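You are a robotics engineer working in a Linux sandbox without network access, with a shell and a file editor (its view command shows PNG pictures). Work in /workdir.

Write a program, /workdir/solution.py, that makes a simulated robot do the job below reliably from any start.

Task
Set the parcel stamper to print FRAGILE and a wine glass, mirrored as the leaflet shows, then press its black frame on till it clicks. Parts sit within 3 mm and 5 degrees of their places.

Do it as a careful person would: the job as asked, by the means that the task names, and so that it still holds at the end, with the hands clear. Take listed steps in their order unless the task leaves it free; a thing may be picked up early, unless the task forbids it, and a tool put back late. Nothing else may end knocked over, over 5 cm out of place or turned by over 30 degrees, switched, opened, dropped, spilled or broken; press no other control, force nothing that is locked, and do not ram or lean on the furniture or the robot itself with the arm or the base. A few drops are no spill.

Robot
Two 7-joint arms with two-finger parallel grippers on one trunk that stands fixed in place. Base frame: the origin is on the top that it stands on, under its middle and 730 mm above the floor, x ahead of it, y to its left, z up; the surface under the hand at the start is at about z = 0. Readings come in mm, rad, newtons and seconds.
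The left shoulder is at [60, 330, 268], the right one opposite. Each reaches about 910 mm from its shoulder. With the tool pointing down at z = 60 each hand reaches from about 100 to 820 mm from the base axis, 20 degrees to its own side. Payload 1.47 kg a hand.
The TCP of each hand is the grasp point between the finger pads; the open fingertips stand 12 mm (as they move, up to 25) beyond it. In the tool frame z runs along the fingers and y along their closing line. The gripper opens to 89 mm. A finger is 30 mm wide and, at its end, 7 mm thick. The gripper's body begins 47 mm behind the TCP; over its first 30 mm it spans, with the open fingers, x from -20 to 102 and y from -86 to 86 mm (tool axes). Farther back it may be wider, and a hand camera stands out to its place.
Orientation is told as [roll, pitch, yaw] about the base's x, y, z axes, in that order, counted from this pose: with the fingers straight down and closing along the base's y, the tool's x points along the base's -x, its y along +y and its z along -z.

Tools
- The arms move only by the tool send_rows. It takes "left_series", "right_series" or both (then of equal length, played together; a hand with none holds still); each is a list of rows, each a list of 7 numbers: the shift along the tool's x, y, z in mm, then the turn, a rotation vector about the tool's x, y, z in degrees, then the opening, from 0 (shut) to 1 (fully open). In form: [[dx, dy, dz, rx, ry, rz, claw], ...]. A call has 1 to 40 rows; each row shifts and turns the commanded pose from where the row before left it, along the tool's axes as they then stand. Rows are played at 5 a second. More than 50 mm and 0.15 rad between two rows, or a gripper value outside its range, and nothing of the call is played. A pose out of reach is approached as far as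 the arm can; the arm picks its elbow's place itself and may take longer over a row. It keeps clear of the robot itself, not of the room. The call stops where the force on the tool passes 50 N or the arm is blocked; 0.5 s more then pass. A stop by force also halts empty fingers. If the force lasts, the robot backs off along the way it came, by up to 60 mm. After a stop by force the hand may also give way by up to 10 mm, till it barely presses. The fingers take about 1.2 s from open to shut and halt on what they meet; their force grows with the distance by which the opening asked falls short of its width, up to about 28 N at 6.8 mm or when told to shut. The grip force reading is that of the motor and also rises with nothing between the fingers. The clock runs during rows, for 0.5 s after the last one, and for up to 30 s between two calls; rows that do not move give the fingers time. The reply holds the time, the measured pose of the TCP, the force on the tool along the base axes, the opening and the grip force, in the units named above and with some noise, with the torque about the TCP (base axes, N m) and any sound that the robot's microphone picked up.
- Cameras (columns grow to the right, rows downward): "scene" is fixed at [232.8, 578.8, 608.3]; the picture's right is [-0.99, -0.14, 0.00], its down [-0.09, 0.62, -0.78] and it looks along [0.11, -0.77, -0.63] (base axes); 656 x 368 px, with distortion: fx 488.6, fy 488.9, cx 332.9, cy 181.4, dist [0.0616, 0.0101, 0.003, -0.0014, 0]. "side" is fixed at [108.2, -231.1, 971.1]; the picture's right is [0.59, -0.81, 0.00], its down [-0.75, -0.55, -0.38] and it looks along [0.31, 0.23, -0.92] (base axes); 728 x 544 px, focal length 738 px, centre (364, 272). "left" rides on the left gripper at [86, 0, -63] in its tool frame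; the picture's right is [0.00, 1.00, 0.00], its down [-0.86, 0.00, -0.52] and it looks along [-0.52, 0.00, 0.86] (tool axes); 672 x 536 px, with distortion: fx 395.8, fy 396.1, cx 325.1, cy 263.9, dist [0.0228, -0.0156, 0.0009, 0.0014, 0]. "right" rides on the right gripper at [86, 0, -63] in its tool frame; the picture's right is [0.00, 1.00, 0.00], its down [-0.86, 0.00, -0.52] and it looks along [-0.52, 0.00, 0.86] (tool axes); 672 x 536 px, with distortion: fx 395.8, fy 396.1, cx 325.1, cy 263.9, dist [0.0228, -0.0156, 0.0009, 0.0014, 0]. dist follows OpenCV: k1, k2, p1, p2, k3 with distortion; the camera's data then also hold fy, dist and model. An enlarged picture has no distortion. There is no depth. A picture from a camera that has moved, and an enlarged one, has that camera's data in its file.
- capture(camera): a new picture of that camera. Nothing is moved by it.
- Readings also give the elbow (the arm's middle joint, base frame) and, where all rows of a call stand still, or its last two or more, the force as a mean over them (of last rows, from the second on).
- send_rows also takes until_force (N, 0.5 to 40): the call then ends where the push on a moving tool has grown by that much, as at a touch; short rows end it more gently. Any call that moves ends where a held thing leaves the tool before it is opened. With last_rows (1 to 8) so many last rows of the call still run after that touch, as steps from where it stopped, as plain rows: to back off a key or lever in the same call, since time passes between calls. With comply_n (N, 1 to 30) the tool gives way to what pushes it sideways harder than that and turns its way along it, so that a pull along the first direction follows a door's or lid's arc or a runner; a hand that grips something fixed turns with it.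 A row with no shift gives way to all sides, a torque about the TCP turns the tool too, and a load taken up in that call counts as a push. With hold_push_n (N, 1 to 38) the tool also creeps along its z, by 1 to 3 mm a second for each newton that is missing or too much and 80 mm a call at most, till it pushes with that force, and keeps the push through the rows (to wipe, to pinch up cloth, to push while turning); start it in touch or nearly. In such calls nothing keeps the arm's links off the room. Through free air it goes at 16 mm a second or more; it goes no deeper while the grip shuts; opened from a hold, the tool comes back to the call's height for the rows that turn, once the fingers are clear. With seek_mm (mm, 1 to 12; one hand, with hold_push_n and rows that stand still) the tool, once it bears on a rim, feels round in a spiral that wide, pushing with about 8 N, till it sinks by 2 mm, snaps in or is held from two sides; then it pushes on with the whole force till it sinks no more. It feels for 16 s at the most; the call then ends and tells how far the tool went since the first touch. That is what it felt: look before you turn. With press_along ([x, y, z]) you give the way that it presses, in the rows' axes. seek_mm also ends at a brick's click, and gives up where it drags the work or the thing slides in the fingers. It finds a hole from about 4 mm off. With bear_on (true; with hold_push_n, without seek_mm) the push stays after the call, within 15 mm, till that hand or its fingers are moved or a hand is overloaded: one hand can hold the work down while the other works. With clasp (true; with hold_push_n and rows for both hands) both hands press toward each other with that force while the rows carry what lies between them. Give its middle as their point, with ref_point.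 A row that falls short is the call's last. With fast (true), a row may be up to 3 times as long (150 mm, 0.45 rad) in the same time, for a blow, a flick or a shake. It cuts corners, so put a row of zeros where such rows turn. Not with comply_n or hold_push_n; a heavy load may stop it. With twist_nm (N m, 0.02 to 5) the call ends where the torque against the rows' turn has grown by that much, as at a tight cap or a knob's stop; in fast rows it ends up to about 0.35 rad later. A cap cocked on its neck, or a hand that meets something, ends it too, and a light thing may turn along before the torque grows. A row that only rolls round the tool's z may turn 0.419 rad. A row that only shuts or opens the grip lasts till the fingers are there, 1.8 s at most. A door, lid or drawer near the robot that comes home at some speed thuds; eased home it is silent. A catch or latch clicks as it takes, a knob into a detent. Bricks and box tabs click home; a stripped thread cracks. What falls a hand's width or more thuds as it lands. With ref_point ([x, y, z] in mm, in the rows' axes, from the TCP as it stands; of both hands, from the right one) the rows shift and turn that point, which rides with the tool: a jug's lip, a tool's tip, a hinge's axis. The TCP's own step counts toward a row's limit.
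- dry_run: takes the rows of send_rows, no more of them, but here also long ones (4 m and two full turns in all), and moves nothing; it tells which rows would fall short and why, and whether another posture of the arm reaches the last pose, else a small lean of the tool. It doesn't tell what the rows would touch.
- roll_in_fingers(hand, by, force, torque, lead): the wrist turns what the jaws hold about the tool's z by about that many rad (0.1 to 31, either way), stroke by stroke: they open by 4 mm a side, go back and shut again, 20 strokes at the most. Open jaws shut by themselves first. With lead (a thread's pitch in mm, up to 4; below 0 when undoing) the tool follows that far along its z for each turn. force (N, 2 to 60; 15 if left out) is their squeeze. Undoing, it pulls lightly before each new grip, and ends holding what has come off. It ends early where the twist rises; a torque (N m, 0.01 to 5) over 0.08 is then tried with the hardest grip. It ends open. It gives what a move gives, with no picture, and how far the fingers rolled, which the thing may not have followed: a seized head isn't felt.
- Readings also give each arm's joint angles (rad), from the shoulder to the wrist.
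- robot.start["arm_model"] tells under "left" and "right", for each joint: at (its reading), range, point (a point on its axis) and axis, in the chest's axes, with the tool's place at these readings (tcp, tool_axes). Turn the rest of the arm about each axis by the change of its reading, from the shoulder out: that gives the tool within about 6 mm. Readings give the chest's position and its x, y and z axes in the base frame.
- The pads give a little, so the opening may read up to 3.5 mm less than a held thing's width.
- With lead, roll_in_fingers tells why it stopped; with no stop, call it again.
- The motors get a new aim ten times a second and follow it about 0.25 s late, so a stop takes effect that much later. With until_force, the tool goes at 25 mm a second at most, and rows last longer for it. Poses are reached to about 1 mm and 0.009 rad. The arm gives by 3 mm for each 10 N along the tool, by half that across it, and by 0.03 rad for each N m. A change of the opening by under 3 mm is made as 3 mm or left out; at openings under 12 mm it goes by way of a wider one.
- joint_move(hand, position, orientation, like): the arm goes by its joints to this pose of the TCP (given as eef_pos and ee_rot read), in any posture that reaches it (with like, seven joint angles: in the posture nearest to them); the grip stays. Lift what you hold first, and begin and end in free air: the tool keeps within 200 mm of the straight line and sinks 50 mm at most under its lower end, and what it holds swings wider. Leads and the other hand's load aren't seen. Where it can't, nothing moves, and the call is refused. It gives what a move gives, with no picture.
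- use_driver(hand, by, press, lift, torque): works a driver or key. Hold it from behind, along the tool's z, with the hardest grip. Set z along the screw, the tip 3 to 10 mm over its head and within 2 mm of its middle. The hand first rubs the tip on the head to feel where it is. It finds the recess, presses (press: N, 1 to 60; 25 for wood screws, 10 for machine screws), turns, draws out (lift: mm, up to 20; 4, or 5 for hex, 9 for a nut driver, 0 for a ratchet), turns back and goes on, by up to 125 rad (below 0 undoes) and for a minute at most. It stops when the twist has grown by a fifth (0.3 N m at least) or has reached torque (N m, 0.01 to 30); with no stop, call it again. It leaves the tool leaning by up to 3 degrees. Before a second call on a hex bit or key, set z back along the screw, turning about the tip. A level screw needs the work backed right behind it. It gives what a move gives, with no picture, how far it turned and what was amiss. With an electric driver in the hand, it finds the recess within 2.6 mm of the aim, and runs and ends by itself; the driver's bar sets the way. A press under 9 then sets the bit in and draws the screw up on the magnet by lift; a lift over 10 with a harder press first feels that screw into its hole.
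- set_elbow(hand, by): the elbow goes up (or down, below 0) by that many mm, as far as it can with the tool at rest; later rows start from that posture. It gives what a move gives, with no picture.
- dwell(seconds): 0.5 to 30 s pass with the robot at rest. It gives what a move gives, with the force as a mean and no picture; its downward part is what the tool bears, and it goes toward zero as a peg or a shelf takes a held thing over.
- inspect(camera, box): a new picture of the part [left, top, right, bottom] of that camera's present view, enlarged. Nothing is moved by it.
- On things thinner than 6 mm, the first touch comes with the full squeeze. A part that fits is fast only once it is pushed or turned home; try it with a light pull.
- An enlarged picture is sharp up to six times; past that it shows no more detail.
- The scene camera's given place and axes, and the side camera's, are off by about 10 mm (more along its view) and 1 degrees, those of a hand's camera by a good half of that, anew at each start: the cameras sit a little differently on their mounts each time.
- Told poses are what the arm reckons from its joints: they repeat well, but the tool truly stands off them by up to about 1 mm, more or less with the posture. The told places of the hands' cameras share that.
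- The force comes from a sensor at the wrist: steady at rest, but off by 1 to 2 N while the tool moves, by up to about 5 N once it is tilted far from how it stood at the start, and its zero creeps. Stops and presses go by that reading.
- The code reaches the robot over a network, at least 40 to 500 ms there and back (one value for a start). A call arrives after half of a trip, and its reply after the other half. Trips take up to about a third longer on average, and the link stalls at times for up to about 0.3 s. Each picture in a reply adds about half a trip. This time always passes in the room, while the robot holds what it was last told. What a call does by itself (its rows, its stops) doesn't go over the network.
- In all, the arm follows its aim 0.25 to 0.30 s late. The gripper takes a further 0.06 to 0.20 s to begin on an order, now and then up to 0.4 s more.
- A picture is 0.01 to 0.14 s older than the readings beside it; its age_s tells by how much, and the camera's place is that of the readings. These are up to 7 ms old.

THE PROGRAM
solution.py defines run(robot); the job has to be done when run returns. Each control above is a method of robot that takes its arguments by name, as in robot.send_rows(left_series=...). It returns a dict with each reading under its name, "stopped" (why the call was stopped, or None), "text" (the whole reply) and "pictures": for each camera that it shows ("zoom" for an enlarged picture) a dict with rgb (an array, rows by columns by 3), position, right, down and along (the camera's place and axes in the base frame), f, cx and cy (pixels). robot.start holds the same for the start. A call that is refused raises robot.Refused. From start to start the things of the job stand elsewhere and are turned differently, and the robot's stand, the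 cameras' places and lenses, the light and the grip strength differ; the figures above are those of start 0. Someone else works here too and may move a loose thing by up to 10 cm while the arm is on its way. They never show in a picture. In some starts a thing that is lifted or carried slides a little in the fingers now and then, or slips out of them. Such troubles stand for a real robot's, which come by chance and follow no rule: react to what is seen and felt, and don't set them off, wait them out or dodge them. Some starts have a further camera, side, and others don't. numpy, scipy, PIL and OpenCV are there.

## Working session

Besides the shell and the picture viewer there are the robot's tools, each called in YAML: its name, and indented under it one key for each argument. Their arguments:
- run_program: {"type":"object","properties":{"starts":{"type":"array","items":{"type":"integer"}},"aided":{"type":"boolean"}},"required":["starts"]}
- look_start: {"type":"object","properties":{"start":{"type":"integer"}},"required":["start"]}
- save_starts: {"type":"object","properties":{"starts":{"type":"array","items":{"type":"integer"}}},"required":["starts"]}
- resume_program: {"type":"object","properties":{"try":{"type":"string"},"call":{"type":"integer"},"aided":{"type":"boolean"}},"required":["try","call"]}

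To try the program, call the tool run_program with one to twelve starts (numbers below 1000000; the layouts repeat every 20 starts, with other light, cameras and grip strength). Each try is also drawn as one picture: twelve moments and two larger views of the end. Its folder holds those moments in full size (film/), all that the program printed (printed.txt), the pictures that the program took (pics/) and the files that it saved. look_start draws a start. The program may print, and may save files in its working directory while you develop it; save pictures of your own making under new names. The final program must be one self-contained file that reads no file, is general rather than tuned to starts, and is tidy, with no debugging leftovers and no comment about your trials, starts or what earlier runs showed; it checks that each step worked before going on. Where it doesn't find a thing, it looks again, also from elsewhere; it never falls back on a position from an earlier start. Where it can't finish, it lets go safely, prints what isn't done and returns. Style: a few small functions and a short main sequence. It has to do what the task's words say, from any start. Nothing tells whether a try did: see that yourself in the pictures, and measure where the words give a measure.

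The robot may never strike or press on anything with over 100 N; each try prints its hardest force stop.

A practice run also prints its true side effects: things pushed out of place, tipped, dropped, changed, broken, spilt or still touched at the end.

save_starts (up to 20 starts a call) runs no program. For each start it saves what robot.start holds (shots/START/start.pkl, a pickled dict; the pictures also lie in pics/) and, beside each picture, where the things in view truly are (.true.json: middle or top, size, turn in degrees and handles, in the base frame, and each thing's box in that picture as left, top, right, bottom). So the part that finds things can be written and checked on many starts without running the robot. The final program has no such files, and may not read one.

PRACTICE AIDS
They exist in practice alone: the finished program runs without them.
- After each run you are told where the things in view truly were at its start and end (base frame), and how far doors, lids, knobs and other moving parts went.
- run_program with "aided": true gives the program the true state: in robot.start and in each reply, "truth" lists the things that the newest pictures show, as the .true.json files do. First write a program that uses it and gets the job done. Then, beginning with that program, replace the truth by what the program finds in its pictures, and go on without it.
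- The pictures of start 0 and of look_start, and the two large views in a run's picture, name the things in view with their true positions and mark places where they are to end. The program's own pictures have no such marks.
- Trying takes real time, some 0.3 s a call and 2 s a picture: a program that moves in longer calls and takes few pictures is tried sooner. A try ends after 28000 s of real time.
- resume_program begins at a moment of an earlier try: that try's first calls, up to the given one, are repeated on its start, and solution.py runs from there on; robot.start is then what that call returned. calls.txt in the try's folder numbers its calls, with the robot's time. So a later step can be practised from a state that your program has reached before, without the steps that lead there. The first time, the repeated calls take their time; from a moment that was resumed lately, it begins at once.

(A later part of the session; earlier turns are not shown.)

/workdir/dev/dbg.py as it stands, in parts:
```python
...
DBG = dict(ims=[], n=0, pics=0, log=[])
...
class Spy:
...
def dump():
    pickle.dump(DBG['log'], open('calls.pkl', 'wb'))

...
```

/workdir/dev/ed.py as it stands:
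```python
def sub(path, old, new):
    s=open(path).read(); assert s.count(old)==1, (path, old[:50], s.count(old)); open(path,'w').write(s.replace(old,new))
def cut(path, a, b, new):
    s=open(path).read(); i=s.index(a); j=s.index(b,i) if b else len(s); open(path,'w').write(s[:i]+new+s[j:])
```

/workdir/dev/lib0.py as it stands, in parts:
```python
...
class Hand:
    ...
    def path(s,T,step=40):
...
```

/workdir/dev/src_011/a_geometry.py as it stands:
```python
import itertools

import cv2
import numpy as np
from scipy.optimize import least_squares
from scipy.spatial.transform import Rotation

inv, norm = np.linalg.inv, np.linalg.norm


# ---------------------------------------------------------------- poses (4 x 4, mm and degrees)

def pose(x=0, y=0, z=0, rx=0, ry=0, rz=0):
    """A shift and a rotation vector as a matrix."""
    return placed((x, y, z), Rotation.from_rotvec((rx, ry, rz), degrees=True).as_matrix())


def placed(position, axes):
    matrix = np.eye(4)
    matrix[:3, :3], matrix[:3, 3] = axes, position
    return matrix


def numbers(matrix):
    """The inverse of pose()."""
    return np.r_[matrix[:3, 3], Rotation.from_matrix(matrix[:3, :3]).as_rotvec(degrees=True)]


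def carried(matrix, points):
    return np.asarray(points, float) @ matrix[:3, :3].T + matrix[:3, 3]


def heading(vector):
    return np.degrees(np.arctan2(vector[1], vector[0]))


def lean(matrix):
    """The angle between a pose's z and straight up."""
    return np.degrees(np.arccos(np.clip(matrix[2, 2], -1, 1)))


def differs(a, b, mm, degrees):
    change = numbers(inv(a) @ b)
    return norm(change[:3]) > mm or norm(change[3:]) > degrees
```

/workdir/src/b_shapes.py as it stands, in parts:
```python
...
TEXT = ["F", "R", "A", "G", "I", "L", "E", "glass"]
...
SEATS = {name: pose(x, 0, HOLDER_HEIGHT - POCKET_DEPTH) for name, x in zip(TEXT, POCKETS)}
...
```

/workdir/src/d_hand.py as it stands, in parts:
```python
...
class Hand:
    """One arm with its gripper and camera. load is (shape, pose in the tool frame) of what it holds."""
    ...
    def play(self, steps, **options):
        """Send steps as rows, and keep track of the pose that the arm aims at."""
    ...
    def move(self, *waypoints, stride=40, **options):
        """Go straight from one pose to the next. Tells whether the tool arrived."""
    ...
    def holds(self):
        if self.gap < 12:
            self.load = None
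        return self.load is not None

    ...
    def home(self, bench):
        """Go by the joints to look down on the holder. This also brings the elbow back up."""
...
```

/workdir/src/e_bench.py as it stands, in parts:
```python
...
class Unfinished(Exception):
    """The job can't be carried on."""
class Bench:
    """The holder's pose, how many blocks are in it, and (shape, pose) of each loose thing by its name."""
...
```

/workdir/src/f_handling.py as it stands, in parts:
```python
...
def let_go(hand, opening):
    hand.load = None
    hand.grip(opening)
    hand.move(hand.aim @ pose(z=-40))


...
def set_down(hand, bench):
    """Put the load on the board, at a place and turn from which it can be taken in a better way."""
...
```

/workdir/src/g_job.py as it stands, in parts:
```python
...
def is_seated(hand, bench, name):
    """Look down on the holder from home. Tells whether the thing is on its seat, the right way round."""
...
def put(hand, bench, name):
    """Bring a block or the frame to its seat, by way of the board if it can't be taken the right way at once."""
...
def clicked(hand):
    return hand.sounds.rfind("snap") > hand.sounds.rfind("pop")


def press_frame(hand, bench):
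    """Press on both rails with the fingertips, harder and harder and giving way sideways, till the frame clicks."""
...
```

```bash
cd /workdir && cat src/f_handling.py src/g_job.py
```

```text
# ---------------------------------------------------------------- picking up and setting down

def grasp(cost, width, turn, pitch, along, height):
    """A way to hold a thing: (cost, width between the fingers, the tool's pose in the thing's frame)."""
    return cost, width, pose(rz=turn) @ pose(along, 0, height, rx=180) @ pose(ry=pitch) @ pose(z=-fingertip(width))


# Only the first two fit beside a block in the next pocket. The others serve to move, stand up or turn over a block.
GRASPS = {
    BLOCK: [grasp(0, 22, 0, 0, -5.5, 16), grasp(0, 22, 180, 0, 5.5, 16),
            *(grasp(2, 22, turn, 0, along, 16) for turn in (0, 180) for along in (-9, 0, 9)),
            *(grasp(2, 18, turn, 0, along, 15) for turn in (90, 270) for along in (-12, 0, 12)),
            *(grasp(4, 22, turn, -32, 7, 14.8) for turn in (0, 180)),
            *(grasp(4, 18, turn, -42, 4, 14) for turn in (90, 270)),
            *(grasp(6, 28, turn, 90 * side, 5 * side, 10) for turn in (0, 180) for side in (-1, 1)),
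            *(grasp(6.5, 28, turn, 90 * side, side, 15) for turn in (0, 180) for side in (-1, 1)),
            *(grasp(6, 18, turn, 101 * side, 4 * side, 13) for turn in (90, 270) for side in (-1, 1)),
            *(grasp(9, 28, turn, -122, 2, 12) for turn in (0, 180))],
    LUMP: [grasp(9 + height / 8 + abs(along) / 6 + (turn % 180 > 0) / 2, 36, turn, 0, along, height)
           for height in (3, 14, 28, 46) for turn in range(0, 360, 30) for along in (0, -6, 6, -12, 12)],
    FRAME: [grasp(abs(along) / 25, 44, turn, 0, along, 3) for turn in (0, 180) for along in (0, -25, 25, -50, 50)],
}
ATTEMPTS = 16
ELBOWROOM = 560  # from the holder's middle along the board; what stands farther out isn't known


def room(tool, gaps, bench, name=None):
    """How near the hand comes to the ground or to any thing but the named one: on its way in along its z, and while
    the fingers move between two gaps."""
    boxes = hand_boxes(max(gaps))
    corners = carried(tool, box_corners(boxes).reshape(-1, 3))
    points = np.vstack([carried(inv(tool) @ where, shape.points) for shape, where in bench.others(name)])
    points[:, 1], boxes[:4, 0, 1], boxes[:, 0, 2] = abs(points[:, 1]), min(gaps) / 2, -1000
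    outside = np.maximum(boxes[:, None, 0] - points, points - boxes[:, None, 1]).max(2)
    outreach = abs(carried(inv(bench.holder), corners)[:, 0]).max()
    return min(outside.min(), (corners[:, 2] - bench.ground(corners)).min(), ELBOWROOM - outreach)


def awkwardness(hand, tool, bench):
    """A cost for low parts of the hand far beyond the board's ends, a folded or stretched arm, and a twisted wrist."""
    corners = carried(inv(bench.holder) @ tool, box_corners(hand_boxes(30)).reshape(-1, 3))
    outreach = abs(corners[corners[:, 2] < 110, 0]).max(initial=0)
    stretch = norm(carried(tool, (0, 0, -247)) - hand.shoulder)
    excess = np.array([outreach - 410, 310 - stretch, stretch - 680, abs(hand.twists(tool)[0][0]) - 140])
    return np.maximum(excess, 0) @ (1 / 35, 1 / 60, 1 / 30, 1 / 50)


def grasps(hand, bench, name, shape, where, tried=(), limit=np.inf):
    """The grasps that have room, as (cost, number, opening), the cheapest first. Each earlier try adds to the cost."""
    options = []
    for (number, (cost, width, offset)), spare in itertools.product(enumerate(GRASPS[shape]), (9, 4.5)):
        tool, gaps = where @ offset, (16 if shape is LUMP else width, width + spare)
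        if cost < limit and lean(tool) > 112 and (space := room(tool, gaps, bench, name)) > 0.8:
            cost += awkwardness(hand, tool, bench) + max(3 - space, 0) / 3 + (spare < 9) / 2 + 1.2 * tried.count(number)
            options.append((cost, number, width + spare))
    return sorted(options)


def plan_grasp(hand, bench, name, tried):
    """The cheapest grasp that is in reach, as (number, opening, route). A block that has none is taken as a lump."""
    shape, where = bench.things[name]
    for _, number, opening in grasps(hand, bench, name, shape, where, tried):
        tool = where @ GRASPS[shape][number][2]
        if route := hand.route(bench, tool @ pose(z=-50), tool @ pose(z=-40), tool):
            return number, opening, route
    if shape is not BLOCK:
        raise Unfinished("there is no way to grasp a part")
    bench.things[name] = LUMP, bench.holder @ pose(*carried(inv(bench.holder) @ where, (0, 0, 13))[:2])
    return plan_grasp(hand, bench, name, tried)


def sight(hand, bench, name):
    """Look at a thing from where the hand is, and note its pose. Tells whether it and its neighbours are unmoved."""
    shape, where = bench.things.pop(name)
    picture = bench.mask(hand.look(carried(where, shape.corners.mean(0)), 70 if shape is BLOCK else 150))
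    quality, seen = best_fit(shape, [[where]], picture, 8, LOOSE_BLOCK / 2)
    if quality < 0.5:
        return False
    seen = settled(shape, seen, picture, bench)
    bench.things[name] = shape, seen
    picture.hide(carried(seen, shape.corners))
    neighbours = [spot for spot in strays(picture) if norm(spot - seen[:3, 3]) < 55]
    return not differs(where, seen, 8, 12) and not any(identify(hand, bench, spot) for spot in neighbours)


def pick(hand, bench, name, tried):
    """One attempt to take a thing. tried lists the grasps that have failed since the last one that held."""
    hand.home(bench)
    number, opening, route = plan_grasp(hand, bench, name, tried)
    tried.append(number)
    hand.grip(opening)
    if not hand.follow(route) or bench.things[name][0] is not LUMP and not sight(hand, bench, name):
        return
    shape, where = bench.things.pop(name)
    _, width, offset = GRASPS[shape][number]
    if hand.move(where @ offset @ pose(z=-40)):
        hand.move(where @ offset, stride=3, until_force=6)
    if not differs(hand.tool, where @ offset, 4, 2):
        hand.grip(0)
        hand.load = shape, inv(offset)
    if hand.holds() and hand.gap < width + 2 and hand.move(pose(z=30) @ hand.aim, stride=15):
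        tried.clear()
    else:
        let_go(hand, opening)


def let_go(hand, opening):
    hand.load = None
    hand.grip(opening)
    hand.move(hand.aim @ pose(z=-40))


def measure_load(hand, bench, name):
    """Carry the load to the board beside its seat and see how it sits in the fingers. Tells whether that was seen."""
    shape, held = hand.load
    behind = shape is FRAME and carried(inv(bench.holder), hand.tool[:3, 3])[1] > 0
    station = bench.holder @ pose(SEATS[name][0, 3], 75 if behind else -75, rz=180 * (held[0, 0] < 0)) @ pose(rx=180)
    if shape is LUMP or not hand.travel(bench, station) or not hand.holds():
        return False
    picture = hand.look(carried(hand.tool @ held, shape.corners.mean(0)), 30 if shape is BLOCK else 150, depth=1)
    slides = itertools.product(range(-6, 7, 3), range(-3, 10, 3), (-20, -10, -4, 0, 4, 10, 20))
    guesses = [hand.tool @ pose(x, 0, z + 20, ry=turn) @ pose(z=-20) @ held for x, z, turn in slides]
    closing = abs(held[1, :3])
    quality, seen = best_fit(shape, [[hand.tool @ held], guesses], picture, 0, np.r_[4 - 3 * closing, 0.3 + 6 * closing])
    if quality > 0.45:
        hand.load = shape, inv(hand.tool) @ seen
    return quality > 0.45


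def free_spots(bench):
    """Places on the board that are near the holder and have room around them."""
    spots = carried(bench.holder, [(x, y, 0) for x in range(-270, 271, 45) for y in range(-100, 101, 25)])
    points = np.vstack([carried(where, shape.points[::4]) for shape, where in bench.others()])
    space = norm(spots[:, None, :2] - points[:, :2], axis=2).min(1)
    return spots[np.argsort(norm(spots - bench.holder[:3, 3], axis=1) / 20 - np.minimum(space, 65))][:14]


def release_pose(hand):
    """The tool's pose over the origin that brings the load down nearly upright, or else on its side."""
    shape, held = hand.load
    options = []
    for pitch in range(-66, 67, 3):
        tool = resting(shape, pose(ry=pitch) @ DOWN @ held) @ inv(held)
        fall = max(0, 1.5 - carried(tool, box_corners(hand_boxes(hand.gap)))[..., 2].min())
        tilt = lean(tool @ held)
        options.append((min(tilt, 32 + abs(tilt - 95)) + 4 * fall, pose(z=fall) @ tool))
    return min(options, key=lambda option: option[0])[1]


def set_down(hand, bench):
    """Put the load on the board, at a place and turn from which it can be taken in a better way."""
    def cost(tool):
        following = grasps(hand, bench, None, shape, tool @ held, limit=6)
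        return awkwardness(hand, tool, bench) + (following[0][0] if following else 10)

    (shape, held), opening, release = hand.load, hand.gap + 9, release_pose(hand)
    tools = [pose(*spot, rz=yaw) @ release for spot in free_spots(bench) for yaw in range(-90, 270, 45)]
    for tool in sorted((tool for tool in tools if room(tool, (hand.gap, opening), bench) > 1), key=cost):
        if hand.travel(bench, tool, tool) and hand.move(pose(z=12) @ tool):
            hand.move(pose(z=-48) @ tool, stride=1.6, until_force=4)
            let_go(hand, opening)
        if not hand.holds():
            return
    raise Unfinished("there is no room to set a part down")


# ---------------------------------------------------------------- the job

def fits(hand, bench, name):
    """Whether the load can go to its seat as it is held. What looks the same either way round may be turned."""
    shape, held = hand.load
    for held in [held, held @ pose(rz=180)] if name in ("I", "frame") else [held]:
        tool = bench.holder @ SEATS[name] @ inv(held)
        if lean(tool) > 150 and room(tool, (hand.gap, hand.gap + 8), bench) > 0.7 and hand.twists(tool)[0][0] < 170:
            hand.load = shape, held
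            return True
    return False


def lower(hand, bench, name):
    """One attempt to lower the load onto its seat. It is let go only when it is well in; tells whether it was."""
    shape, held = hand.load
    target = bench.holder @ SEATS[name] @ inv(held)
    if not hand.travel(bench, target, target):
        return False
    picture = hand.look((bench.holder @ SEATS[name])[:3, 3], 60 if shape is BLOCK else 150)
    picture.cover(shape, hand.tool @ held)
    share, holder = refine(FILLED[bench.count], bench.holder, picture, np.array([1.5, 1.5, 0.7, 0.1, 0.1, 0.3]))
    target = pose(-0.4) @ (holder if share > 0.3 else bench.holder) @ SEATS[name] @ inv(held)  # the arm gives outward
    DBG_lower(hand, bench, name, picture, share, holder, target)
    if hand.move(pose(z=16 if shape is BLOCK else 22) @ target):
        hand.move(pose(z=-2) @ target, stride=1, until_force=10 if shape is BLOCK else 5)
        print("   first", (hand.tool - target)[:3, 3], (hand.stopped or "")[:70])
        for feel in ({}, {"seek_mm": 2}):
            if hand.holds() and hand.tool[2, 3] - target[2, 3] > 5:
                hand.play([np.eye(4)] * 2, hold_push_n=12, **feel)
                print("   seek", feel, (hand.tool - target)[:3, 3], (hand.stopped or "")[:100])
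    if hand.holds() and hand.tool[2, 3] - target[2, 3] < 5:
        let_go(hand, hand.gap + 8)
        return True
    hand.move(pose(z=30) @ hand.aim)
    return False


def is_seated(hand, bench, name):
    """Look down on the holder from home. Tells whether the thing is on its seat, the right way round."""
    hand.home(bench)
    seat = bench.holder @ SEATS[name]
    if name == "frame":
        quality, seen = best_fit(FRAME, [[seat]], hand.look(seat[:3, 3], 115), 6, np.array([2, 2, 2, 2, 1, 1]))
        return quality > 0.5 and not differs(seat, seen, 4, 3)
    picture = hand.look(carried(seat, (0, 0, 28)), 32)
    quality, seen = best_fit(PAD, [[seat]], picture, 5, np.array([2, 2, 1, 1, 1, 2]))
    sign, read = read_sign(seen, picture)
    return quality > 0.4 and sign == name and not differs(seat, seen if name == "I" else read, 3.5, 6)


def put(hand, bench, name):
    """Bring a block or the frame to its seat, by way of the board if it can't be taken the right way at once."""
    before, taken, tried = view_holder(hand, bench), None, []
    for _ in range(ATTEMPTS):
        if not hand.holds():
            taken = find(hand, bench, name, before)
            pick(hand, bench, taken, tried)
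        if hand.holds() and measure_load(hand, bench, name) and taken == name and fits(hand, bench, name):
            if lower(hand, bench, name) and is_seated(hand, bench, name):
                return
        elif hand.holds():
            set_down(hand, bench)
    raise Unfinished(f"{name} couldn't be put in place")


def clicked(hand):
    return hand.sounds.rfind("snap") > hand.sounds.rfind("pop")


def press_frame(hand, bench):
    """Press on both rails with the fingertips, harder and harder and giving way sideways, till the frame clicks."""
    touch = bench.holder @ SEATS["frame"] @ pose(z=11, rz=180) @ pose(rx=180) @ pose(z=-fingertip(30))
    for along in (0, 50, -50, 0):
        hand.grip(30)
        if hand.travel(bench, touch @ pose(along)) and hand.move(touch @ pose(along, 0, -5)):
            rest = hand.force
            for _ in range(20):
                push = hand.force - rest
                if push[2] > (18 if clicked(hand) else 44):
                    break
                hand.play([inv(hand.aim) @ pose(*0.3 * push[:2], -1.4) @ hand.aim])
            print("   pressed", hand.force, (hand.tool - touch)[:3, 3], hand.sounds)
            hand.move(pose(z=50) @ hand.aim)
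        if clicked(hand):
            return
    raise Unfinished("the frame didn't click")


def job(robot, hand, bench):
    Hand(robot, "left").travel(bench, pose(280, 520, 330) @ DOWN)
    calibrate(hand, bench)
    for along in (0, 265, -265):
        survey(hand, bench, along)
    for name in TEXT:
        put(hand, bench, name)
        bench.count += 1
    put(hand, bench, "frame")
    press_frame(hand, bench)
    if not all(is_seated(hand, bench, name) for name in SEATS):
        raise Unfinished("something has left its seat")
```

```bash
cd /workdir && cat dev/dbg.py dev/x1.py dev/x3.py dev/r.py dev/build.py dev/calls.py
```

```text
# ---- development hooks
import pickle, time, traceback
np.set_printoptions(precision=2, suppress=True, linewidth=170)
DBG = dict(ims=[], n=0, pics=0, log=[])
def overlay(pic, items, txt='', gain=1.3):
    im = cv2.convertScaleAbs(pic.rgb[..., ::-1], alpha=gain)
    im[pic.hidden > 0] = im[pic.hidden > 0] * 0.7 + np.array([50, 0, 30])
    for sh, T in items:
        ch, found, n, st = find_edges(sh, T, pic, .4)
        for p, f, s in zip(pic.pixels(carried(T, sh.points[ch])), found, st):
            cv2.circle(im, tuple(int(v) for v in p * 16), 26, (0, 255, 255) if s > .3 else (255, 0, 0), -1, cv2.LINE_AA, 4)
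    cv2.putText(im, txt, (5, 28), 0, .9, (255, 255, 255), 2)
    return im
def shot_dbg(pic, items, txt):
    cv2.imwrite('ov%03d.jpg' % DBG['n'], overlay(pic, items, '%d/p%d %s' % (DBG['n'], DBG['pics'], txt)), [1, 80]); DBG['n'] += 1
_best_fit = best_fit
def best_fit(shape, families, picture, *a, **k):
    q, W = _best_fit(shape, families, picture, *a, **k)
    shot_dbg(picture, [(shape, W)], 'q%.2f' % q); DBG['q'] = q
    return q, W
class Spy:
    def __init__(s, robot): s.r = robot; s.start = robot.start; s.Refused = robot.Refused; s.calls = 0
    def __getattr__(s, name):
        def f(**k):
            r = getattr(s.r, name)(**k); s.calls += 1
            if name == 'inspect': DBG['pics'] += 1
            DBG['log'].append((name, k, {a: ({c: {x: y for x, y in p.items() if x != 'rgb'} for c, p in b.items()} if a == 'pictures' else b) for a, b in r.items()}))
            DBG['last'] = r
            return r
        return f
def dump():
    pickle.dump(DBG['log'], open('calls.pkl', 'wb'))

def DBG_lower(hand, bench, name, picture, share, holder, target):
    print('   holder', round(share, 2), numbers(inv(bench.holder) @ holder)[[0, 1, 2, 5]]); shot_dbg(picture, [(FILLED[bench.count], holder)], name)
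def wrap(fn, say):
    old = globals()[fn]
    def new(hand, bench, *a):
        pre = hand.load; r = old(hand, bench, *a); say(hand, bench, r, pre, *a); return r
    globals()[fn] = new
def _h(load): H = load[1]; return np.r_[H[:3, 3], np.degrees(np.arctan2(H[0, 2], -H[2, 2]))]
wrap('measure_load', lambda h, b, r, pre, n: print('   load', r, 'q%.2f' % DBG['q'], _h(h.load) if h.load else None, 'was', _h(pre), 'gap', h.gap, 'ov', DBG['n'] - 1))
wrap('pick', lambda h, b, r, pre, n, t: print('pick', n, DBG['grasp'], 't', DBG['t'], 'OK' if h.load else 'FAILED', 'gap', h.gap, 'at', h.tool[:3, 3].round(), 'wrist', round(h.wrist), 'call', h.robot.calls, 'ov', DBG['n'] - 1))
wrap('set_down', lambda h, b, r, pre: print('set_down', h.tool[:3, 3].round(), 'lean', round(lean(h.tool)), 'call', h.robot.calls))
wrap('is_seated', lambda h, b, r, pre, n: r or print('   NOT seated', n, 'q%.2f' % DBG['q'], 'ov', DBG['n'] - 1))
wrap('plan_grasp', lambda h, b, r, pre, n, t: DBG.update(grasp=('LUMP' if b.things[n][0] is LUMP else '', r[0], r[1])))
def DBG_lump(h, b, change, most, x, y):
    print('   lump', round(most, 3), x - 112, y - 32, 'ov', DBG['n']); cv2.imwrite('ov%03d.jpg' % DBG['n'], cv2.resize(np.uint8(np.clip(change * 200, 0, 255)), None, fx=3, fy=3)); DBG['n'] += 1
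_identify = identify
def identify(h, b, s):
    before = dict(b.things); r = _identify(h, b, s)
    new = [k for k in b.things if b.things[k] is not before.get(k)]
    print('   seen', new, 'q%.2f' % DBG['q'], *((carried(b.things[new[0]][1], (0, 0, 15)).round(), round(heading(b.things[new[0]][1][:, 0])), 'lean', round(lean(b.things[new[0]][1]))) if new else (s.round(),)), 'ov', DBG['n'] - 1)
    return r
wrap('calibrate', lambda h, b, r, pre: print('cast', h.cast, 'mount', numbers(h.mount_error), 'holder', numbers(b.holder)))
_note = Hand.note
def note(self, reply):
    _note(self, reply)
    s = reply['stopped'] or ''; DBG['t'] = reply['t']
    if reply.get('heard') or (s and 'as much as was asked' not in s and 'it sank' not in s):
        print('   !! call', getattr(self.robot, 'calls', 0), 't', reply['t'], self.tool[:3, 3].round(), 'gap', self.gap, reply.get('heard', ''), s[:160])
Hand.note = note
def resumed(robot, run):
    r = robot.r
    robot.start = dict(r.start, pictures={'right': r.capture(camera='right')['pictures']['right']})
    hand, bench = Hand(robot, 'right'), Bench()
    hand.opening = hand.gap
    hand.cast, hand.mount_error, bench.holder = pickle.load(open('/workdir/runs/%s/state.pkl' % run, 'rb'))[:3]
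    return hand, bench
import builtins
LINES = []
def print(*a):
    LINES.append(' '.join(str(x) for x in a))
def run(robot):
    robot = Spy(robot); t0 = time.process_time()
    hand, bench = Hand(robot, 'right'), Bench()
    try:
        job(robot, hand, bench); end = 'DONE'
    except Exception:
        end = traceback.format_exc()[-700:]
    pickle.dump((hand.cast, hand.mount_error, bench.holder), open('state.pkl', 'wb'))
    dump(); open('log.txt', 'w').write('\n'.join(LINES + [end]) + '\n')
    builtins.print(end, 'cpu', round(time.process_time() - t0), 'pics', DBG['pics'])
import builtins
LINES = []
def print(*a):
    LINES.append(' '.join(str(x) for x in a))
def run(robot):
    robot = Spy(robot)
    hand, bench = resumed(robot, RUN); bench.count = 8
    try:
        press_frame(hand, bench); end = [is_seated(hand, bench, n) for n in SEATS]
    except Exception:
        end = traceback.format_exc()[-700:]
    dump(); builtins.print('\n'.join(LINES), end)
RUN="011_start4"
import sys,glob
# usage: build.py [extra dev files...]  -> solution.py
s=''.join(open(f).read() for f in sorted(glob.glob('/workdir/src/*.py')))
for f in sys.argv[1:]: s+='\n\n'+open(f).read()
open('/workdir/solution.py','w').write(s)
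compile(s,'solution.py','exec'); print(len(s.splitlines()),'lines')
import pickle,sys,numpy as np
L=pickle.load(open(f'/workdir/runs/{sys.argv[1]}/calls.pkl','rb'))
a=int(sys.argv[2]) if len(sys.argv)>2 else 1; b=int(sys.argv[3]) if len(sys.argv)>3 else len(L)
for i,(n,k,r) in enumerate(L,1):
    if not a<=i<=b: continue
    rows=k.get('right_series') or k.get('left_series') or []
    o={x:y for x,y in k.items() if 'series' not in x}
    if n=='send_rows': print(i,r['t'],len(rows),'rows',o,r['right_eef_pos'],np.degrees(r['right_ee_rot']).round(1),'q',np.round(r['right_joint angles'],1),'F',r['right_contact_force'],'gap',r['right_finger_gap'],(r['stopped'] or '')[:150],r.get('heard',''))
    elif n=='dry_run': print(i,n,len(rows),r['text'][:200].replace('\n',' | '))
    else: print(i,n,o)
```

resume_program:
  try: "011_start4"
  call: 243

```text
start 4: the program ran to its end; ended at 366 s after 27 calls; force stops 0; side effects: none; picture: runs/012_start4/film.png
truly, at the start (base frame, mm): letter f block middle [487.0, 20.0, 21.0], turned -145.0 degrees; letter r block middle [413.0, -515.0, 21.0], turned 150.0 degrees; letter a block middle [299.0, -175.0, 21.0], turned 8.0 degrees; letter g block middle [459.0, -363.0, 21.0], turned 148.0 degrees; letter i block middle [268.0, 116.0, 21.0], turned -115.0 degrees; letter l block middle [237.0, -488.0, 21.0], turned 101.0 degrees; letter e block middle [441.0, 33.0, 21.0], turned 43.0 degrees; wine glass block middle [349.0, -391.0, 21.0], turned 102.0 degrees; retaining frame middle [474.0, -166.0, 12.0], turned -99.0 degrees; letter o block middle [302.0, 50.0, 21.0], turned -94.0 degrees; type holder middle [362.0, -180.0, 19.0], turned -90.0 degrees; letter t block middle [277.0, -330.0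, 21.0], turned -87.0 degrees; green work board middle [372.0, -180.0, 9.0], turned -90.0 degrees; letter p block middle [432.0, -410.0, 21.0], turned 94.0 degrees; leaflet middle [638.0, -109.0, 133.0], turned -91.0 degrees; orange t-shirt middle [340.0, 341.0, 31.0], its own corners (two of the hem, then the upper outer ends) [[353.0, 307.0, 7.0], [357.0, 334.0, 1.0], [425.0, 399.0, 1.0], [238.0, 313.0, 1.0]], the middle of its top edge [322.0, 385.0, 2.0], 21% lying open
truly, at the end (base frame, mm): letter f block middle [362.0, -255.0, 35.0], turned -90.0 degrees; letter r block middle [362.0, -234.0, 35.0], turned -90.0 degrees; letter a block middle [362.0, -213.0, 35.0], turned -90.0 degrees; letter g block middle [362.0, -192.0, 35.0], turned -90.0 degrees; letter i block middle [361.0, -171.0, 35.0], turned 90.0 degrees; letter l block middle [362.0, -150.0, 35.0], turned -90.0 degrees; letter e block middle [362.0, -129.0, 35.0], turned -90.0 degrees; wine glass block middle [361.0, -108.0, 35.0], turned -90.0 degrees; retaining frame middle [362.0, -182.0, 38.0], turned 90.0 degrees; type holder middle [362.0, -182.0, 19.0], turned -90.0 degrees; green work board middle [372.0, -181.0, 9.0], turned -90.0 degrees; letter t block middle [277.0, -331.0, 21.0], turned -87.0 degrees; letter p block middle [432.0, -411.0, 21.0], turned 94.0 degrees; leaflet middle [638.0, -109.0, 133.0], turned -91.0 degrees; letter o block middle [302.0, 49.0, 21.0], turned -94.0 degrees; orange t-shirt middle [340.0, 341.0, 31.0], its own corners (two of the hem, then the upper outer ends) [[353.0, 307.0, 7.0], [357.0, 334.0, 1.0], [425.0, 399.0, 1.0], [238.0, 313.0, 1.0]], the middle of its top edge [322.0, 385.0, 2.0], 21% lying open
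   !! call 14 t 360.3 [ 363. -179.   68.] gap 28.7 snap 
   pressed [-3.  -0.3 19.3] [-0.    0.08 -0.3 ] snap
   !! call 15 t 361.2 [ 360. -181.  102.] gap 26.1  stopped in row 2 (right hand): the held thing left the tool; the commanded pose is now the measured one [True, True, True, True, True, True, True, True, True]
```

```bash
cd /workdir && python3 dev/calls.py 012_start4; python3 dev/calls.py 011_start4 243 290
```

```text
1 347.5 1 rows {} [362.1, -235.9, 212.9] [ -0.1  21.2 -89.9] q [ 0.6 -0.6 -0.5  2.6  0.1  1.  -1.4] F [-0.3, -0.2, 0.0] gap 29.9  
2 dry_run 3 every row is in reach
3 349.8 4 rows {} [363.4, -179.8, 90.6] [ -0.1  -0.1 -90. ] q [ 0.7 -0.2 -0.2  2.7 -0.1  0.6 -1.1] F [-0.5, -0.4, -0.2] gap 29.9  
4 351.4 1 rows {} [363.3, -178.8, 72.9] [ -0.1  -0.1 -90. ] q [ 0.7 -0.1 -0.2  2.7 -0.1  0.6 -1.1] F [-0.5, -0.3, -0.1] gap 29.9  
5 352.3 1 rows {} [363.1, -178.8, 71.7] [ -0.1  -0.1 -90. ] q [ 0.7 -0.1 -0.2  2.7 -0.1  0.6 -1.1] F [-0.3, -0.1, -0.1] gap 29.9  
6 353.1 1 rows {} [363.3, -178.8, 69.5] [ -0.1  -0.1 -90. ] q [ 0.7 -0.1 -0.2  2.7 -0.1  0.6 -1.1] F [-0.5, -0.2, 0.0] gap 29.9  
7 354.0 1 rows {} [363.7, -178.6, 69.3] [  0.   -0.1 -90. ] q [ 0.7 -0.1 -0.2  2.7 -0.1  0.6 -1.1] F [-0.5, -0.3, 1.8] gap 29.9  
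8 354.8 1 rows {} [364.0, -178.5, 69.1] [  0.   -0.1 -90. ] q [ 0.7 -0.1 -0.2  2.7 -0.1  0.6 -1.1] F [-1.5, -1.1, 5.2] gap 29.9  
9 355.6 1 rows {} [363.9, -178.5, 69.1] [  0.   -0.1 -90. ] q [ 0.7 -0.1 -0.2  2.7 -0.1  0.6 -1.1] F [-0.3, -2.0, 6.8] gap 29.9  
10 356.4 1 rows {} [364.2, -178.5, 69.0] [  0.   0. -90.] q [ 0.7 -0.1 -0.2  2.7 -0.1  0.6 -1.1] F [-1.9, -1.2, 9.3] gap 30.4  
11 357.3 1 rows {} [364.5, -178.6, 68.9] [ -0.1   0.  -90. ] q [ 0.7 -0.1 -0.2  2.7 -0.1  0.6 -1.1] F [-2.6, -0.8, 13.6] gap 30.4  
12 358.1 1 rows {} [364.6, -178.3, 68.8] [  0.   0. -90.] q [ 0.7 -0.1 -0.2  2.7 -0.1  0.6 -1.1] F [-2.4, -2.6, 15.8] gap 30.7  
13 358.9 1 rows {} [364.6, -178.3, 68.7] [  0.   0. -90.] q [ 0.7 -0.1 -0.2  2.7 -0.1  0.6 -1.1] F [-2.7, -2.3, 19.7] gap 30.7  
14 360.3 1 rows {} [362.9, -178.7, 67.7] [  0.4   0.  -90. ] q [ 0.7 -0.1 -0.2  2.7 -0.1  0.5 -1.1] F [-3.0, -0.3, 19.3] gap 28.7  snap
15 361.2 2 rows {} [360.1, -180.9, 101.7] [  0.4  -0.4 -90. ] q [ 0.7 -0.2 -0.2  2.7 -0.1  0.7 -1. ] F [-0.5, -0.3, -0.1] gap 26.1 stopped in row 2 (right hand): the held thing left the tool; the commanded pose is now the measured one 
16 362.4 3 rows {} [359.1, -181.6, 190.2] [  0.4  -0.4 -90. ] q [ 0.7 -0.4 -0.2  2.6 -0.1  1.  -1. ] F [-0.4, -0.3, -0.1] gap 30.4  
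17 joint_move {'hand': 'right', 'position': [362.02918647496915, -236.72158314896268, 213.43359846867057], 'orientation': [1.1102230246251565e-16, 0.36651914291880905, -1.5707963267948966], 'like': [np.float64(0.29954618795375704), -0.3, 0, 2.4, 0, 0.9, -0.9]}
18 inspect {'camera': 'right', 'box': [259, 246, 378, 341]}
19 inspect {'camera': 'right', 'box': [258, 215, 379, 311]}
20 inspect {'camera': 'right', 'box': [257, 183, 380, 280]}
21 inspect {'camera': 'right', 'box': [256, 150, 380, 249]}
22 inspect {'camera': 'right', 'box': [255, 115, 381, 216]}
23 inspect {'camera': 'right', 'box': [254, 80, 382, 182]}
24 inspect {'camera': 'right', 'box': [252, 44, 382, 148]}
25 inspect {'camera': 'right', 'box': [251, 7, 383, 112]}
26 inspect {'camera': 'right', 'box': [106, 14, 530, 352]}
243 inspect {'camera': 'right', 'box': [107, 15, 531, 353]}
244 347.6 1 rows {} [361.9, -235.7, 212.6] [ -0.1  21.3 -89.9] q [ 0.6 -0.6 -0.5  2.6  0.1  1.  -1.4] F [-0.3, -0.2, 0.0] gap 29.9  
245 dry_run 3 every row is in reach
246 349.9 4 rows {} [363.4, -179.6, 90.9] [  0.   0. -90.] q [ 0.7 -0.2 -0.2  2.7 -0.1  0.6 -1.1] F [-0.3, -0.5, 0.4] gap 29.9  
247 351.5 1 rows {} [362.7, -178.9, 73.8] [  0.    0.  -89.9] q [ 0.7 -0.1 -0.2  2.7 -0.1  0.6 -1.1] F [-0.4, -0.3, -0.1] gap 29.9  
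248 352.5 2 rows {} [362.9, -178.8, 72.6] [  0.    0.  -89.9] q [ 0.7 -0.1 -0.2  2.7 -0.1  0.6 -1.1] F [-0.5, -0.4, -0.1] gap 29.9  
249 353.6 2 rows {} [363.1, -178.5, 70.4] [  0.    0.  -89.9] q [ 0.7 -0.1 -0.2  2.7 -0.1  0.6 -1.1] F [-0.3, -0.5, 0.1] gap 29.9  
250 354.6 2 rows {} [362.9, -178.7, 69.3] [  0.    0.  -89.9] q [ 0.7 -0.1 -0.2  2.7 -0.1  0.6 -1.1] F [-0.3, -0.1, 0.3] gap 29.9  
251 355.7 2 rows {} [363.1, -178.6, 69.1] [  0.    0.  -89.9] q [ 0.7 -0.1 -0.2  2.7 -0.1  0.6 -1.1] F [-0.3, -0.2, 2.1] gap 29.9  
252 356.7 2 rows {} [363.4, -178.5, 69.0] [  0.    0.  -89.9] q [ 0.7 -0.1 -0.2  2.7 -0.1  0.6 -1.1] F [-1.4, -0.9, 5.5] gap 29.9  
253 357.8 2 rows {} [364.1, -178.6, 69.1] [  0.    0.  -89.9] q [ 0.7 -0.1 -0.2  2.7 -0.1  0.6 -1.1] F [-2.2, -1.0, 9.9] gap 30.4  
254 358.8 2 rows {} [364.2, -178.5, 69.1] [  0.   0. -90.] q [ 0.7 -0.1 -0.2  2.7 -0.1  0.6 -1.1] F [-1.9, -2.9, 12.2] gap 30.4  
255 359.8 2 rows {} [364.5, -178.4, 69.0] [ -0.1   0.  -90. ] q [ 0.7 -0.1 -0.2  2.7 -0.1  0.6 -1.1] F [-3.5, -1.9, 14.6] gap 30.7  
256 361.5 2 rows {} [364.6, -177.6, 68.2] [  0.    0.  -89.7] q [ 0.7 -0.1 -0.2  2.7 -0.1  0.6 -1.1] F [-3.3, -3.0, 17.5] gap 33.1  
257 363.4 2 rows {} [364.0, -177.6, 69.0] [ -0.1   0.  -89.7] q [ 0.7 -0.1 -0.2  2.7 -0.1  0.6 -1.1] F [-6.8, -4.5, 23.5] gap 24.4  
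258 365.0 2 rows {} [365.3, -177.1, 69.1] [  0.    0.  -89.7] q [ 0.7 -0.1 -0.2  2.7 -0.1  0.6 -1.1] F [-5.1, -3.6, 24.9] gap 27.5  
259 366.0 2 rows {} [365.5, -177.0, 69.0] [ -0.1   0.  -89.7] q [ 0.7 -0.1 -0.2  2.7 -0.   0.6 -1.1] F [-5.6, -4.0, 27.4] gap 28.1  
260 367.1 2 rows {} [365.8, -176.9, 69.0] [ -0.1   0.  -89.7] q [ 0.7 -0.1 -0.2  2.7 -0.   0.6 -1.1] F [-6.3, -4.5, 29.8] gap 28.1  
261 368.1 2 rows {} [366.1, -176.8, 68.7] [ -0.2   0.  -89.7] q [ 0.7 -0.1 -0.2  2.7 -0.   0.6 -1.1] F [-7.1, -5.0, 32.3] gap 28.4  
262 369.2 2 rows {} [366.3, -176.7, 68.6] [ -0.1   0.1 -89.7] q [ 0.7 -0.1 -0.2  2.7 -0.   0.6 -1.1] F [-7.9, -4.5, 36.5] gap 28.7  
263 370.2 2 rows {} [366.6, -176.6, 68.5] [ -0.2   0.  -89.7] q [ 0.7 -0.1 -0.2  2.7 -0.   0.6 -1.1] F [-8.9, -4.9, 39.0] gap 28.7  
264 371.2 2 rows {} [366.8, -176.6, 68.5] [ -0.3   0.  -89.7] q [ 0.7 -0.1 -0.2  2.7 -0.   0.6 -1.1] F [-9.8, -5.3, 41.5] gap 29.3  
265 372.8 2 rows {} [366.8, -176.9, 66.6] [ -0.1   0.1 -89.8] q [ 0.7 -0.1 -0.2  2.7 -0.   0.6 -1.1] F [-10.0, -6.1, 43.9] gap 35.1  snap
266 373.9 2 rows {} [362.7, -178.6, 97.0] [ -0.1  -0.2 -89.8] q [ 0.7 -0.2 -0.2  2.7 -0.1  0.7 -1. ] F [-0.4, -0.3, 0.0] gap 29.6 stopped in row 2 (right hand): the held thing left the tool; the commanded pose is now the measured one 
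267 375.1 3 rows {} [362.4, -178.8, 190.1] [  0.   -0.2 -89.8] q [ 0.7 -0.4 -0.2  2.6 -0.1  1.  -1. ] F [-0.3, -0.2, -0.1] gap 29.6  
268 joint_move {'hand': 'right', 'position': [361.9669293462514, -235.71226381933207, 213.00264424593507], 'orientation': [1.1102230246251565e-16, 0.36651914291880905, -1.5707963267948966], 'like': [np.float64(0.3026527565867622), -0.3, 0, 2.4, 0, 0.9, -0.9]}
269 inspect {'camera': 'right', 'box': [260, 246, 378, 340]}
270 inspect {'camera': 'right', 'box': [259, 214, 379, 310]}
271 inspect {'camera': 'right', 'box': [258, 182, 380, 280]}
272 inspect {'camera': 'right', 'box': [257, 149, 381, 248]}
273 inspect {'camera': 'right', 'box': [256, 115, 382, 215]}
274 inspect {'camera': 'right', 'box': [255, 80, 383, 182]}
275 inspect {'camera': 'right', 'box': [254, 43, 384, 147]}
276 inspect {'camera': 'right', 'box': [253, 6, 385, 111]}
277 inspect {'camera': 'right', 'box': [108, 14, 531, 351]}
```

```bash
cd /workdir && python3 - <<'E'
import sys; sys.path.insert(0,'dev')
from ed import sub
sub('src/g_job.py','''                hand.play([inv(hand.aim) @ pose(*0.3 * push[:2], -1.4) @ hand.aim])
''','''                hand.opening = hand.gap
                hand.play([inv(hand.aim) @ pose(*0.3 * push[:2], -1.4) @ hand.aim])
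''')
E
python3 dev/build.py dev/dbg.py dev/r.py dev/x3.py
```

```text
1018 lines
```

resume_program:
  try: "011_start4"
  call: 243

```text
start 4: the program ran to its end; ended at 367 s after 29 calls; force stops 0; side effects: none; picture: runs/013_start4/film.png
truly, at the start (base frame, mm): letter f block middle [487.0, 20.0, 21.0], turned -145.0 degrees; letter r block middle [413.0, -515.0, 21.0], turned 150.0 degrees; letter a block middle [299.0, -175.0, 21.0], turned 8.0 degrees; letter g block middle [459.0, -363.0, 21.0], turned 148.0 degrees; letter i block middle [268.0, 116.0, 21.0], turned -115.0 degrees; letter l block middle [237.0, -488.0, 21.0], turned 101.0 degrees; letter e block middle [441.0, 33.0, 21.0], turned 43.0 degrees; wine glass block middle [349.0, -391.0, 21.0], turned 102.0 degrees; retaining frame middle [474.0, -166.0, 12.0], turned -99.0 degrees; letter o block middle [302.0, 50.0, 21.0], turned -94.0 degrees; type holder middle [362.0, -180.0, 19.0], turned -90.0 degrees; letter t block middle [277.0, -330.0, 21.0], turned -87.0 degrees; green work board middle [372.0, -180.0, 9.0], turned -90.0 degrees; letter p block middle [432.0, -410.0, 21.0], turned 94.0 degrees; leaflet middle [638.0, -109.0, 133.0], turned -91.0 degrees; orange t-shirt middle [340.0, 341.0, 31.0], its own corners (two of the hem, then the upper outer ends) [[353.0, 307.0, 7.0], [357.0, 334.0, 1.0], [425.0, 399.0, 1.0], [238.0, 313.0, 1.0]], the middle of its top edge [322.0, 385.0, 2.0], 21% lying open
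truly, at the end (base frame, mm): letter f block middle [362.0, -255.0, 35.0], turned -90.0 degrees; letter r block middle [362.0, -234.0, 35.0], turned -90.0 degrees; letter a block middle [362.0, -213.0, 35.0], turned -90.0 degrees; letter g block middle [362.0, -192.0, 35.0], turned -90.0 degrees; letter i block middle [361.0, -171.0, 35.0], turned 90.0 degrees; letter l block middle [361.0, -150.0, 35.0], turned -90.0 degrees; letter e block middle [362.0, -129.0, 35.0], turned -90.0 degrees; wine glass block middle [361.0, -108.0, 35.0], turned -90.0 degrees; retaining frame middle [362.0, -182.0, 38.0], turned 90.0 degrees; type holder middle [362.0, -182.0, 19.0], turned -90.0 degrees; green work board middle [372.0, -181.0, 9.0], turned -90.0 degrees; letter t block middle [277.0, -331.0, 21.0], turned -87.0 degrees; letter p block middle [432.0, -411.0, 21.0], turned 94.0 degrees; red tape gun middle [251.0, 584.0, 29.0], turned 10.0 degrees; leaflet middle [638.0, -109.0, 133.0], turned -91.0 degrees; letter o block middle [302.0, 49.0, 21.0], turned -94.0 degrees
   !! call 16 t 361.4 [ 364. -179.   68.] gap 31.3 snap 
   pressed [-3.4 -1.  25.6] [ 0.7  -0.12 -0.3 ] snap [True, True, True, True, True, True, True, True, True]
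```

```bash
cd /workdir && python3 dev/calls.py 013_start4 1 22
```

```text
1 347.5 1 rows {} [362.1, -235.9, 212.7] [ -0.1  21.2 -89.9] q [ 0.6 -0.6 -0.5  2.6  0.1  1.  -1.4] F [-0.3, -0.3, 0.0] gap 29.9  
2 dry_run 3 every row is in reach
3 349.8 4 rows {} [363.2, -179.6, 90.4] [ -0.1  -0.1 -90. ] q [ 0.7 -0.2 -0.2  2.7 -0.1  0.6 -1.1] F [-0.5, -0.3, -0.2] gap 29.9  
4 351.4 1 rows {} [362.8, -178.8, 72.6] [ -0.1  -0.1 -90. ] q [ 0.7 -0.1 -0.2  2.7 -0.1  0.6 -1.1] F [-0.4, -0.3, -0.1] gap 29.9  
5 352.3 1 rows {} [362.8, -178.7, 71.3] [ -0.1  -0.1 -90. ] q [ 0.7 -0.1 -0.2  2.7 -0.1  0.6 -1.1] F [-0.5, -0.4, -0.4] gap 29.9  
6 353.1 1 rows {} [363.2, -178.5, 70.3] [ -0.1  -0.1 -90. ] q [ 0.7 -0.1 -0.2  2.7 -0.1  0.6 -1.1] F [-0.4, -0.3, -0.2] gap 29.9  
7 354.0 1 rows {} [363.4, -178.5, 69.1] [  0.   -0.1 -90. ] q [ 0.7 -0.1 -0.2  2.7 -0.1  0.6 -1.1] F [-0.9, -0.8, 2.6] gap 29.9  
8 354.8 1 rows {} [363.6, -178.5, 69.0] [ -0.1  -0.1 -90. ] q [ 0.7 -0.1 -0.2  2.7 -0.1  0.6 -1.1] F [-1.9, -1.5, 5.2] gap 29.9  
9 355.6 1 rows {} [363.7, -178.6, 69.0] [  0.   0. -90.] q [ 0.7 -0.1 -0.2  2.7 -0.1  0.6 -1.1] F [-1.7, -0.8, 6.9] gap 29.9  
10 356.4 1 rows {} [363.9, -178.7, 69.1] [  0.   0. -90.] q [ 0.7 -0.1 -0.2  2.7 -0.1  0.6 -1.1] F [-2.2, -0.5, 10.9] gap 30.4  
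11 357.3 1 rows {} [363.9, -178.6, 69.0] [  0.   0. -90.] q [ 0.7 -0.1 -0.2  2.7 -0.1  0.6 -1.1] F [-1.9, -2.2, 13.2] gap 30.4  
12 358.1 1 rows {} [363.7, -178.5, 69.0] [  0.1   0.  -90. ] q [ 0.7 -0.1 -0.2  2.7 -0.1  0.6 -1.1] F [-1.9, -1.6, 14.9] gap 30.4  
13 358.9 1 rows {} [364.0, -178.6, 68.9] [  0.1   0.1 -90. ] q [ 0.7 -0.1 -0.2  2.7 -0.1  0.6 -1.1] F [-2.1, -1.1, 18.6] gap 30.7  
14 359.8 1 rows {} [363.9, -178.6, 68.8] [  0.1   0.1 -90. ] q [ 0.7 -0.1 -0.2  2.7 -0.1  0.6 -1.1] F [-2.8, -1.6, 21.2] gap 30.7  
15 360.6 1 rows {} [363.8, -178.6, 68.8] [  0.2   0.1 -90. ] q [ 0.7 -0.1 -0.2  2.7 -0.1  0.6 -1.1] F [-2.8, -0.7, 23.0] gap 31.3  
16 361.4 1 rows {} [363.6, -178.9, 67.7] [  0.2   0.1 -90. ] q [ 0.7 -0.1 -0.2  2.7 -0.1  0.5 -1.1] F [-3.4, -1.0, 25.6] gap 31.3  snap
17 362.5 2 rows {} [358.2, -181.4, 105.3] [ -0.1  -0.1 -90. ] q [ 0.7 -0.3 -0.2  2.7 -0.1  0.7 -1. ] F [-0.8, -0.3, -0.1] gap 29.9  
18 363.8 3 rows {} [357.9, -181.5, 190.8] [  0.   -0.1 -90. ] q [ 0.7 -0.4 -0.2  2.6 -0.1  1.  -1. ] F [-0.5, -0.3, -0.1] gap 29.9  
19 joint_move {'hand': 'right', 'position': [362.12481178807786, -236.7495339952427, 213.22923792481666], 'orientation': [1.1102230246251565e-16, 0.36651914291880905, -1.5707963267948966], 'like': [np.float64(0.29937248146857737), -0.3, 0, 2.4, 0, 0.9, -0.9]}
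20 inspect {'camera': 'right', 'box': [261, 245, 380, 340]}
21 inspect {'camera': 'right', 'box': [260, 214, 380, 310]}
22 inspect {'camera': 'right', 'box': [259, 182, 381, 279]}
```

```bash
cd /workdir && python3 - <<'E'
import sys; sys.path.insert(0,'dev')
from ed import sub
sub('src/g_job.py','''    put(hand, bench, "frame")
    press_frame(hand, bench)
    if not all(is_seated(hand, bench, name) for name in SEATS):
        raise Unfinished("something has left its seat")''','''    put(hand, bench, "frame")
    press_frame(hand, bench)
    if not all(is_seated(hand, bench, name) for name in SEATS):
        raise Unfinished("something has left its seat")


def give_up(hand, bench):
    """Put down what the hand holds, at the worst right where it is, and take the hand out of the way."""
    with contextlib.suppress(Unfinished, hand.robot.Refused):
        if hand.holds():
            set_down(hand, bench)
    with contextlib.suppress(hand.robot.Refused):
        if hand.holds():
            hand.move(pose(z=-hand.aim[2, 3]) @ hand.aim, stride=3, until_force=4)
            let_go(hand, hand.gap + 9)
        hand.home(bench)


def run(robot):
    hand, bench = Hand(robot, "right"), Bench()
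    try:
        job(robot, hand, bench)
        print("Done: FRAGILE and the wine glass are set, and the frame has clicked.")
    except (Unfinished, robot.Refused) as trouble:
        print(f"Not done, as {trouble}. Still to do: {', '.join(TEXT[bench.count:] + ['frame'])}.")
        give_up(hand, bench)''')
sub('src/g_job.py','''    touch = bench.holder @ SEATS["frame"]''','''    hand.sounds = ""
    touch = bench.holder @ SEATS["frame"]''')
sub('src/a_geometry.py','import itertools\n','import contextlib\nimport itertools\n')
E
cat > dev/x1.py <<'E'
import builtins
LINES = []
def print(*a):
    LINES.append(' '.join(str(x) for x in a))
_run, _job = run, job
def job(robot, hand, bench):
    DBG['hand'], DBG['bench'] = hand, bench
    _job(robot, hand, bench)
def run(robot):
    robot = Spy(robot); t0 = time.process_time()
    try:
        _run(robot); end = [l for l in LINES if l.startswith(('Done', 'Not done'))][-1][:150]
    except Exception:
        end = traceback.format_exc()[-700:]
    hand, bench = DBG['hand'], DBG['bench']
    pickle.dump((hand.cast, hand.mount_error, bench.holder), open('state.pkl', 'wb'))
    dump(); open('log.txt', 'w').write('\n'.join(LINES + [end]) + '\n')
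    builtins.print(end, 'cpu', round(time.process_time() - t0), 'pics', DBG['pics'])
E
python3 dev/build.py dev/dbg.py dev/x1.py
```

```text
1045 lines
```

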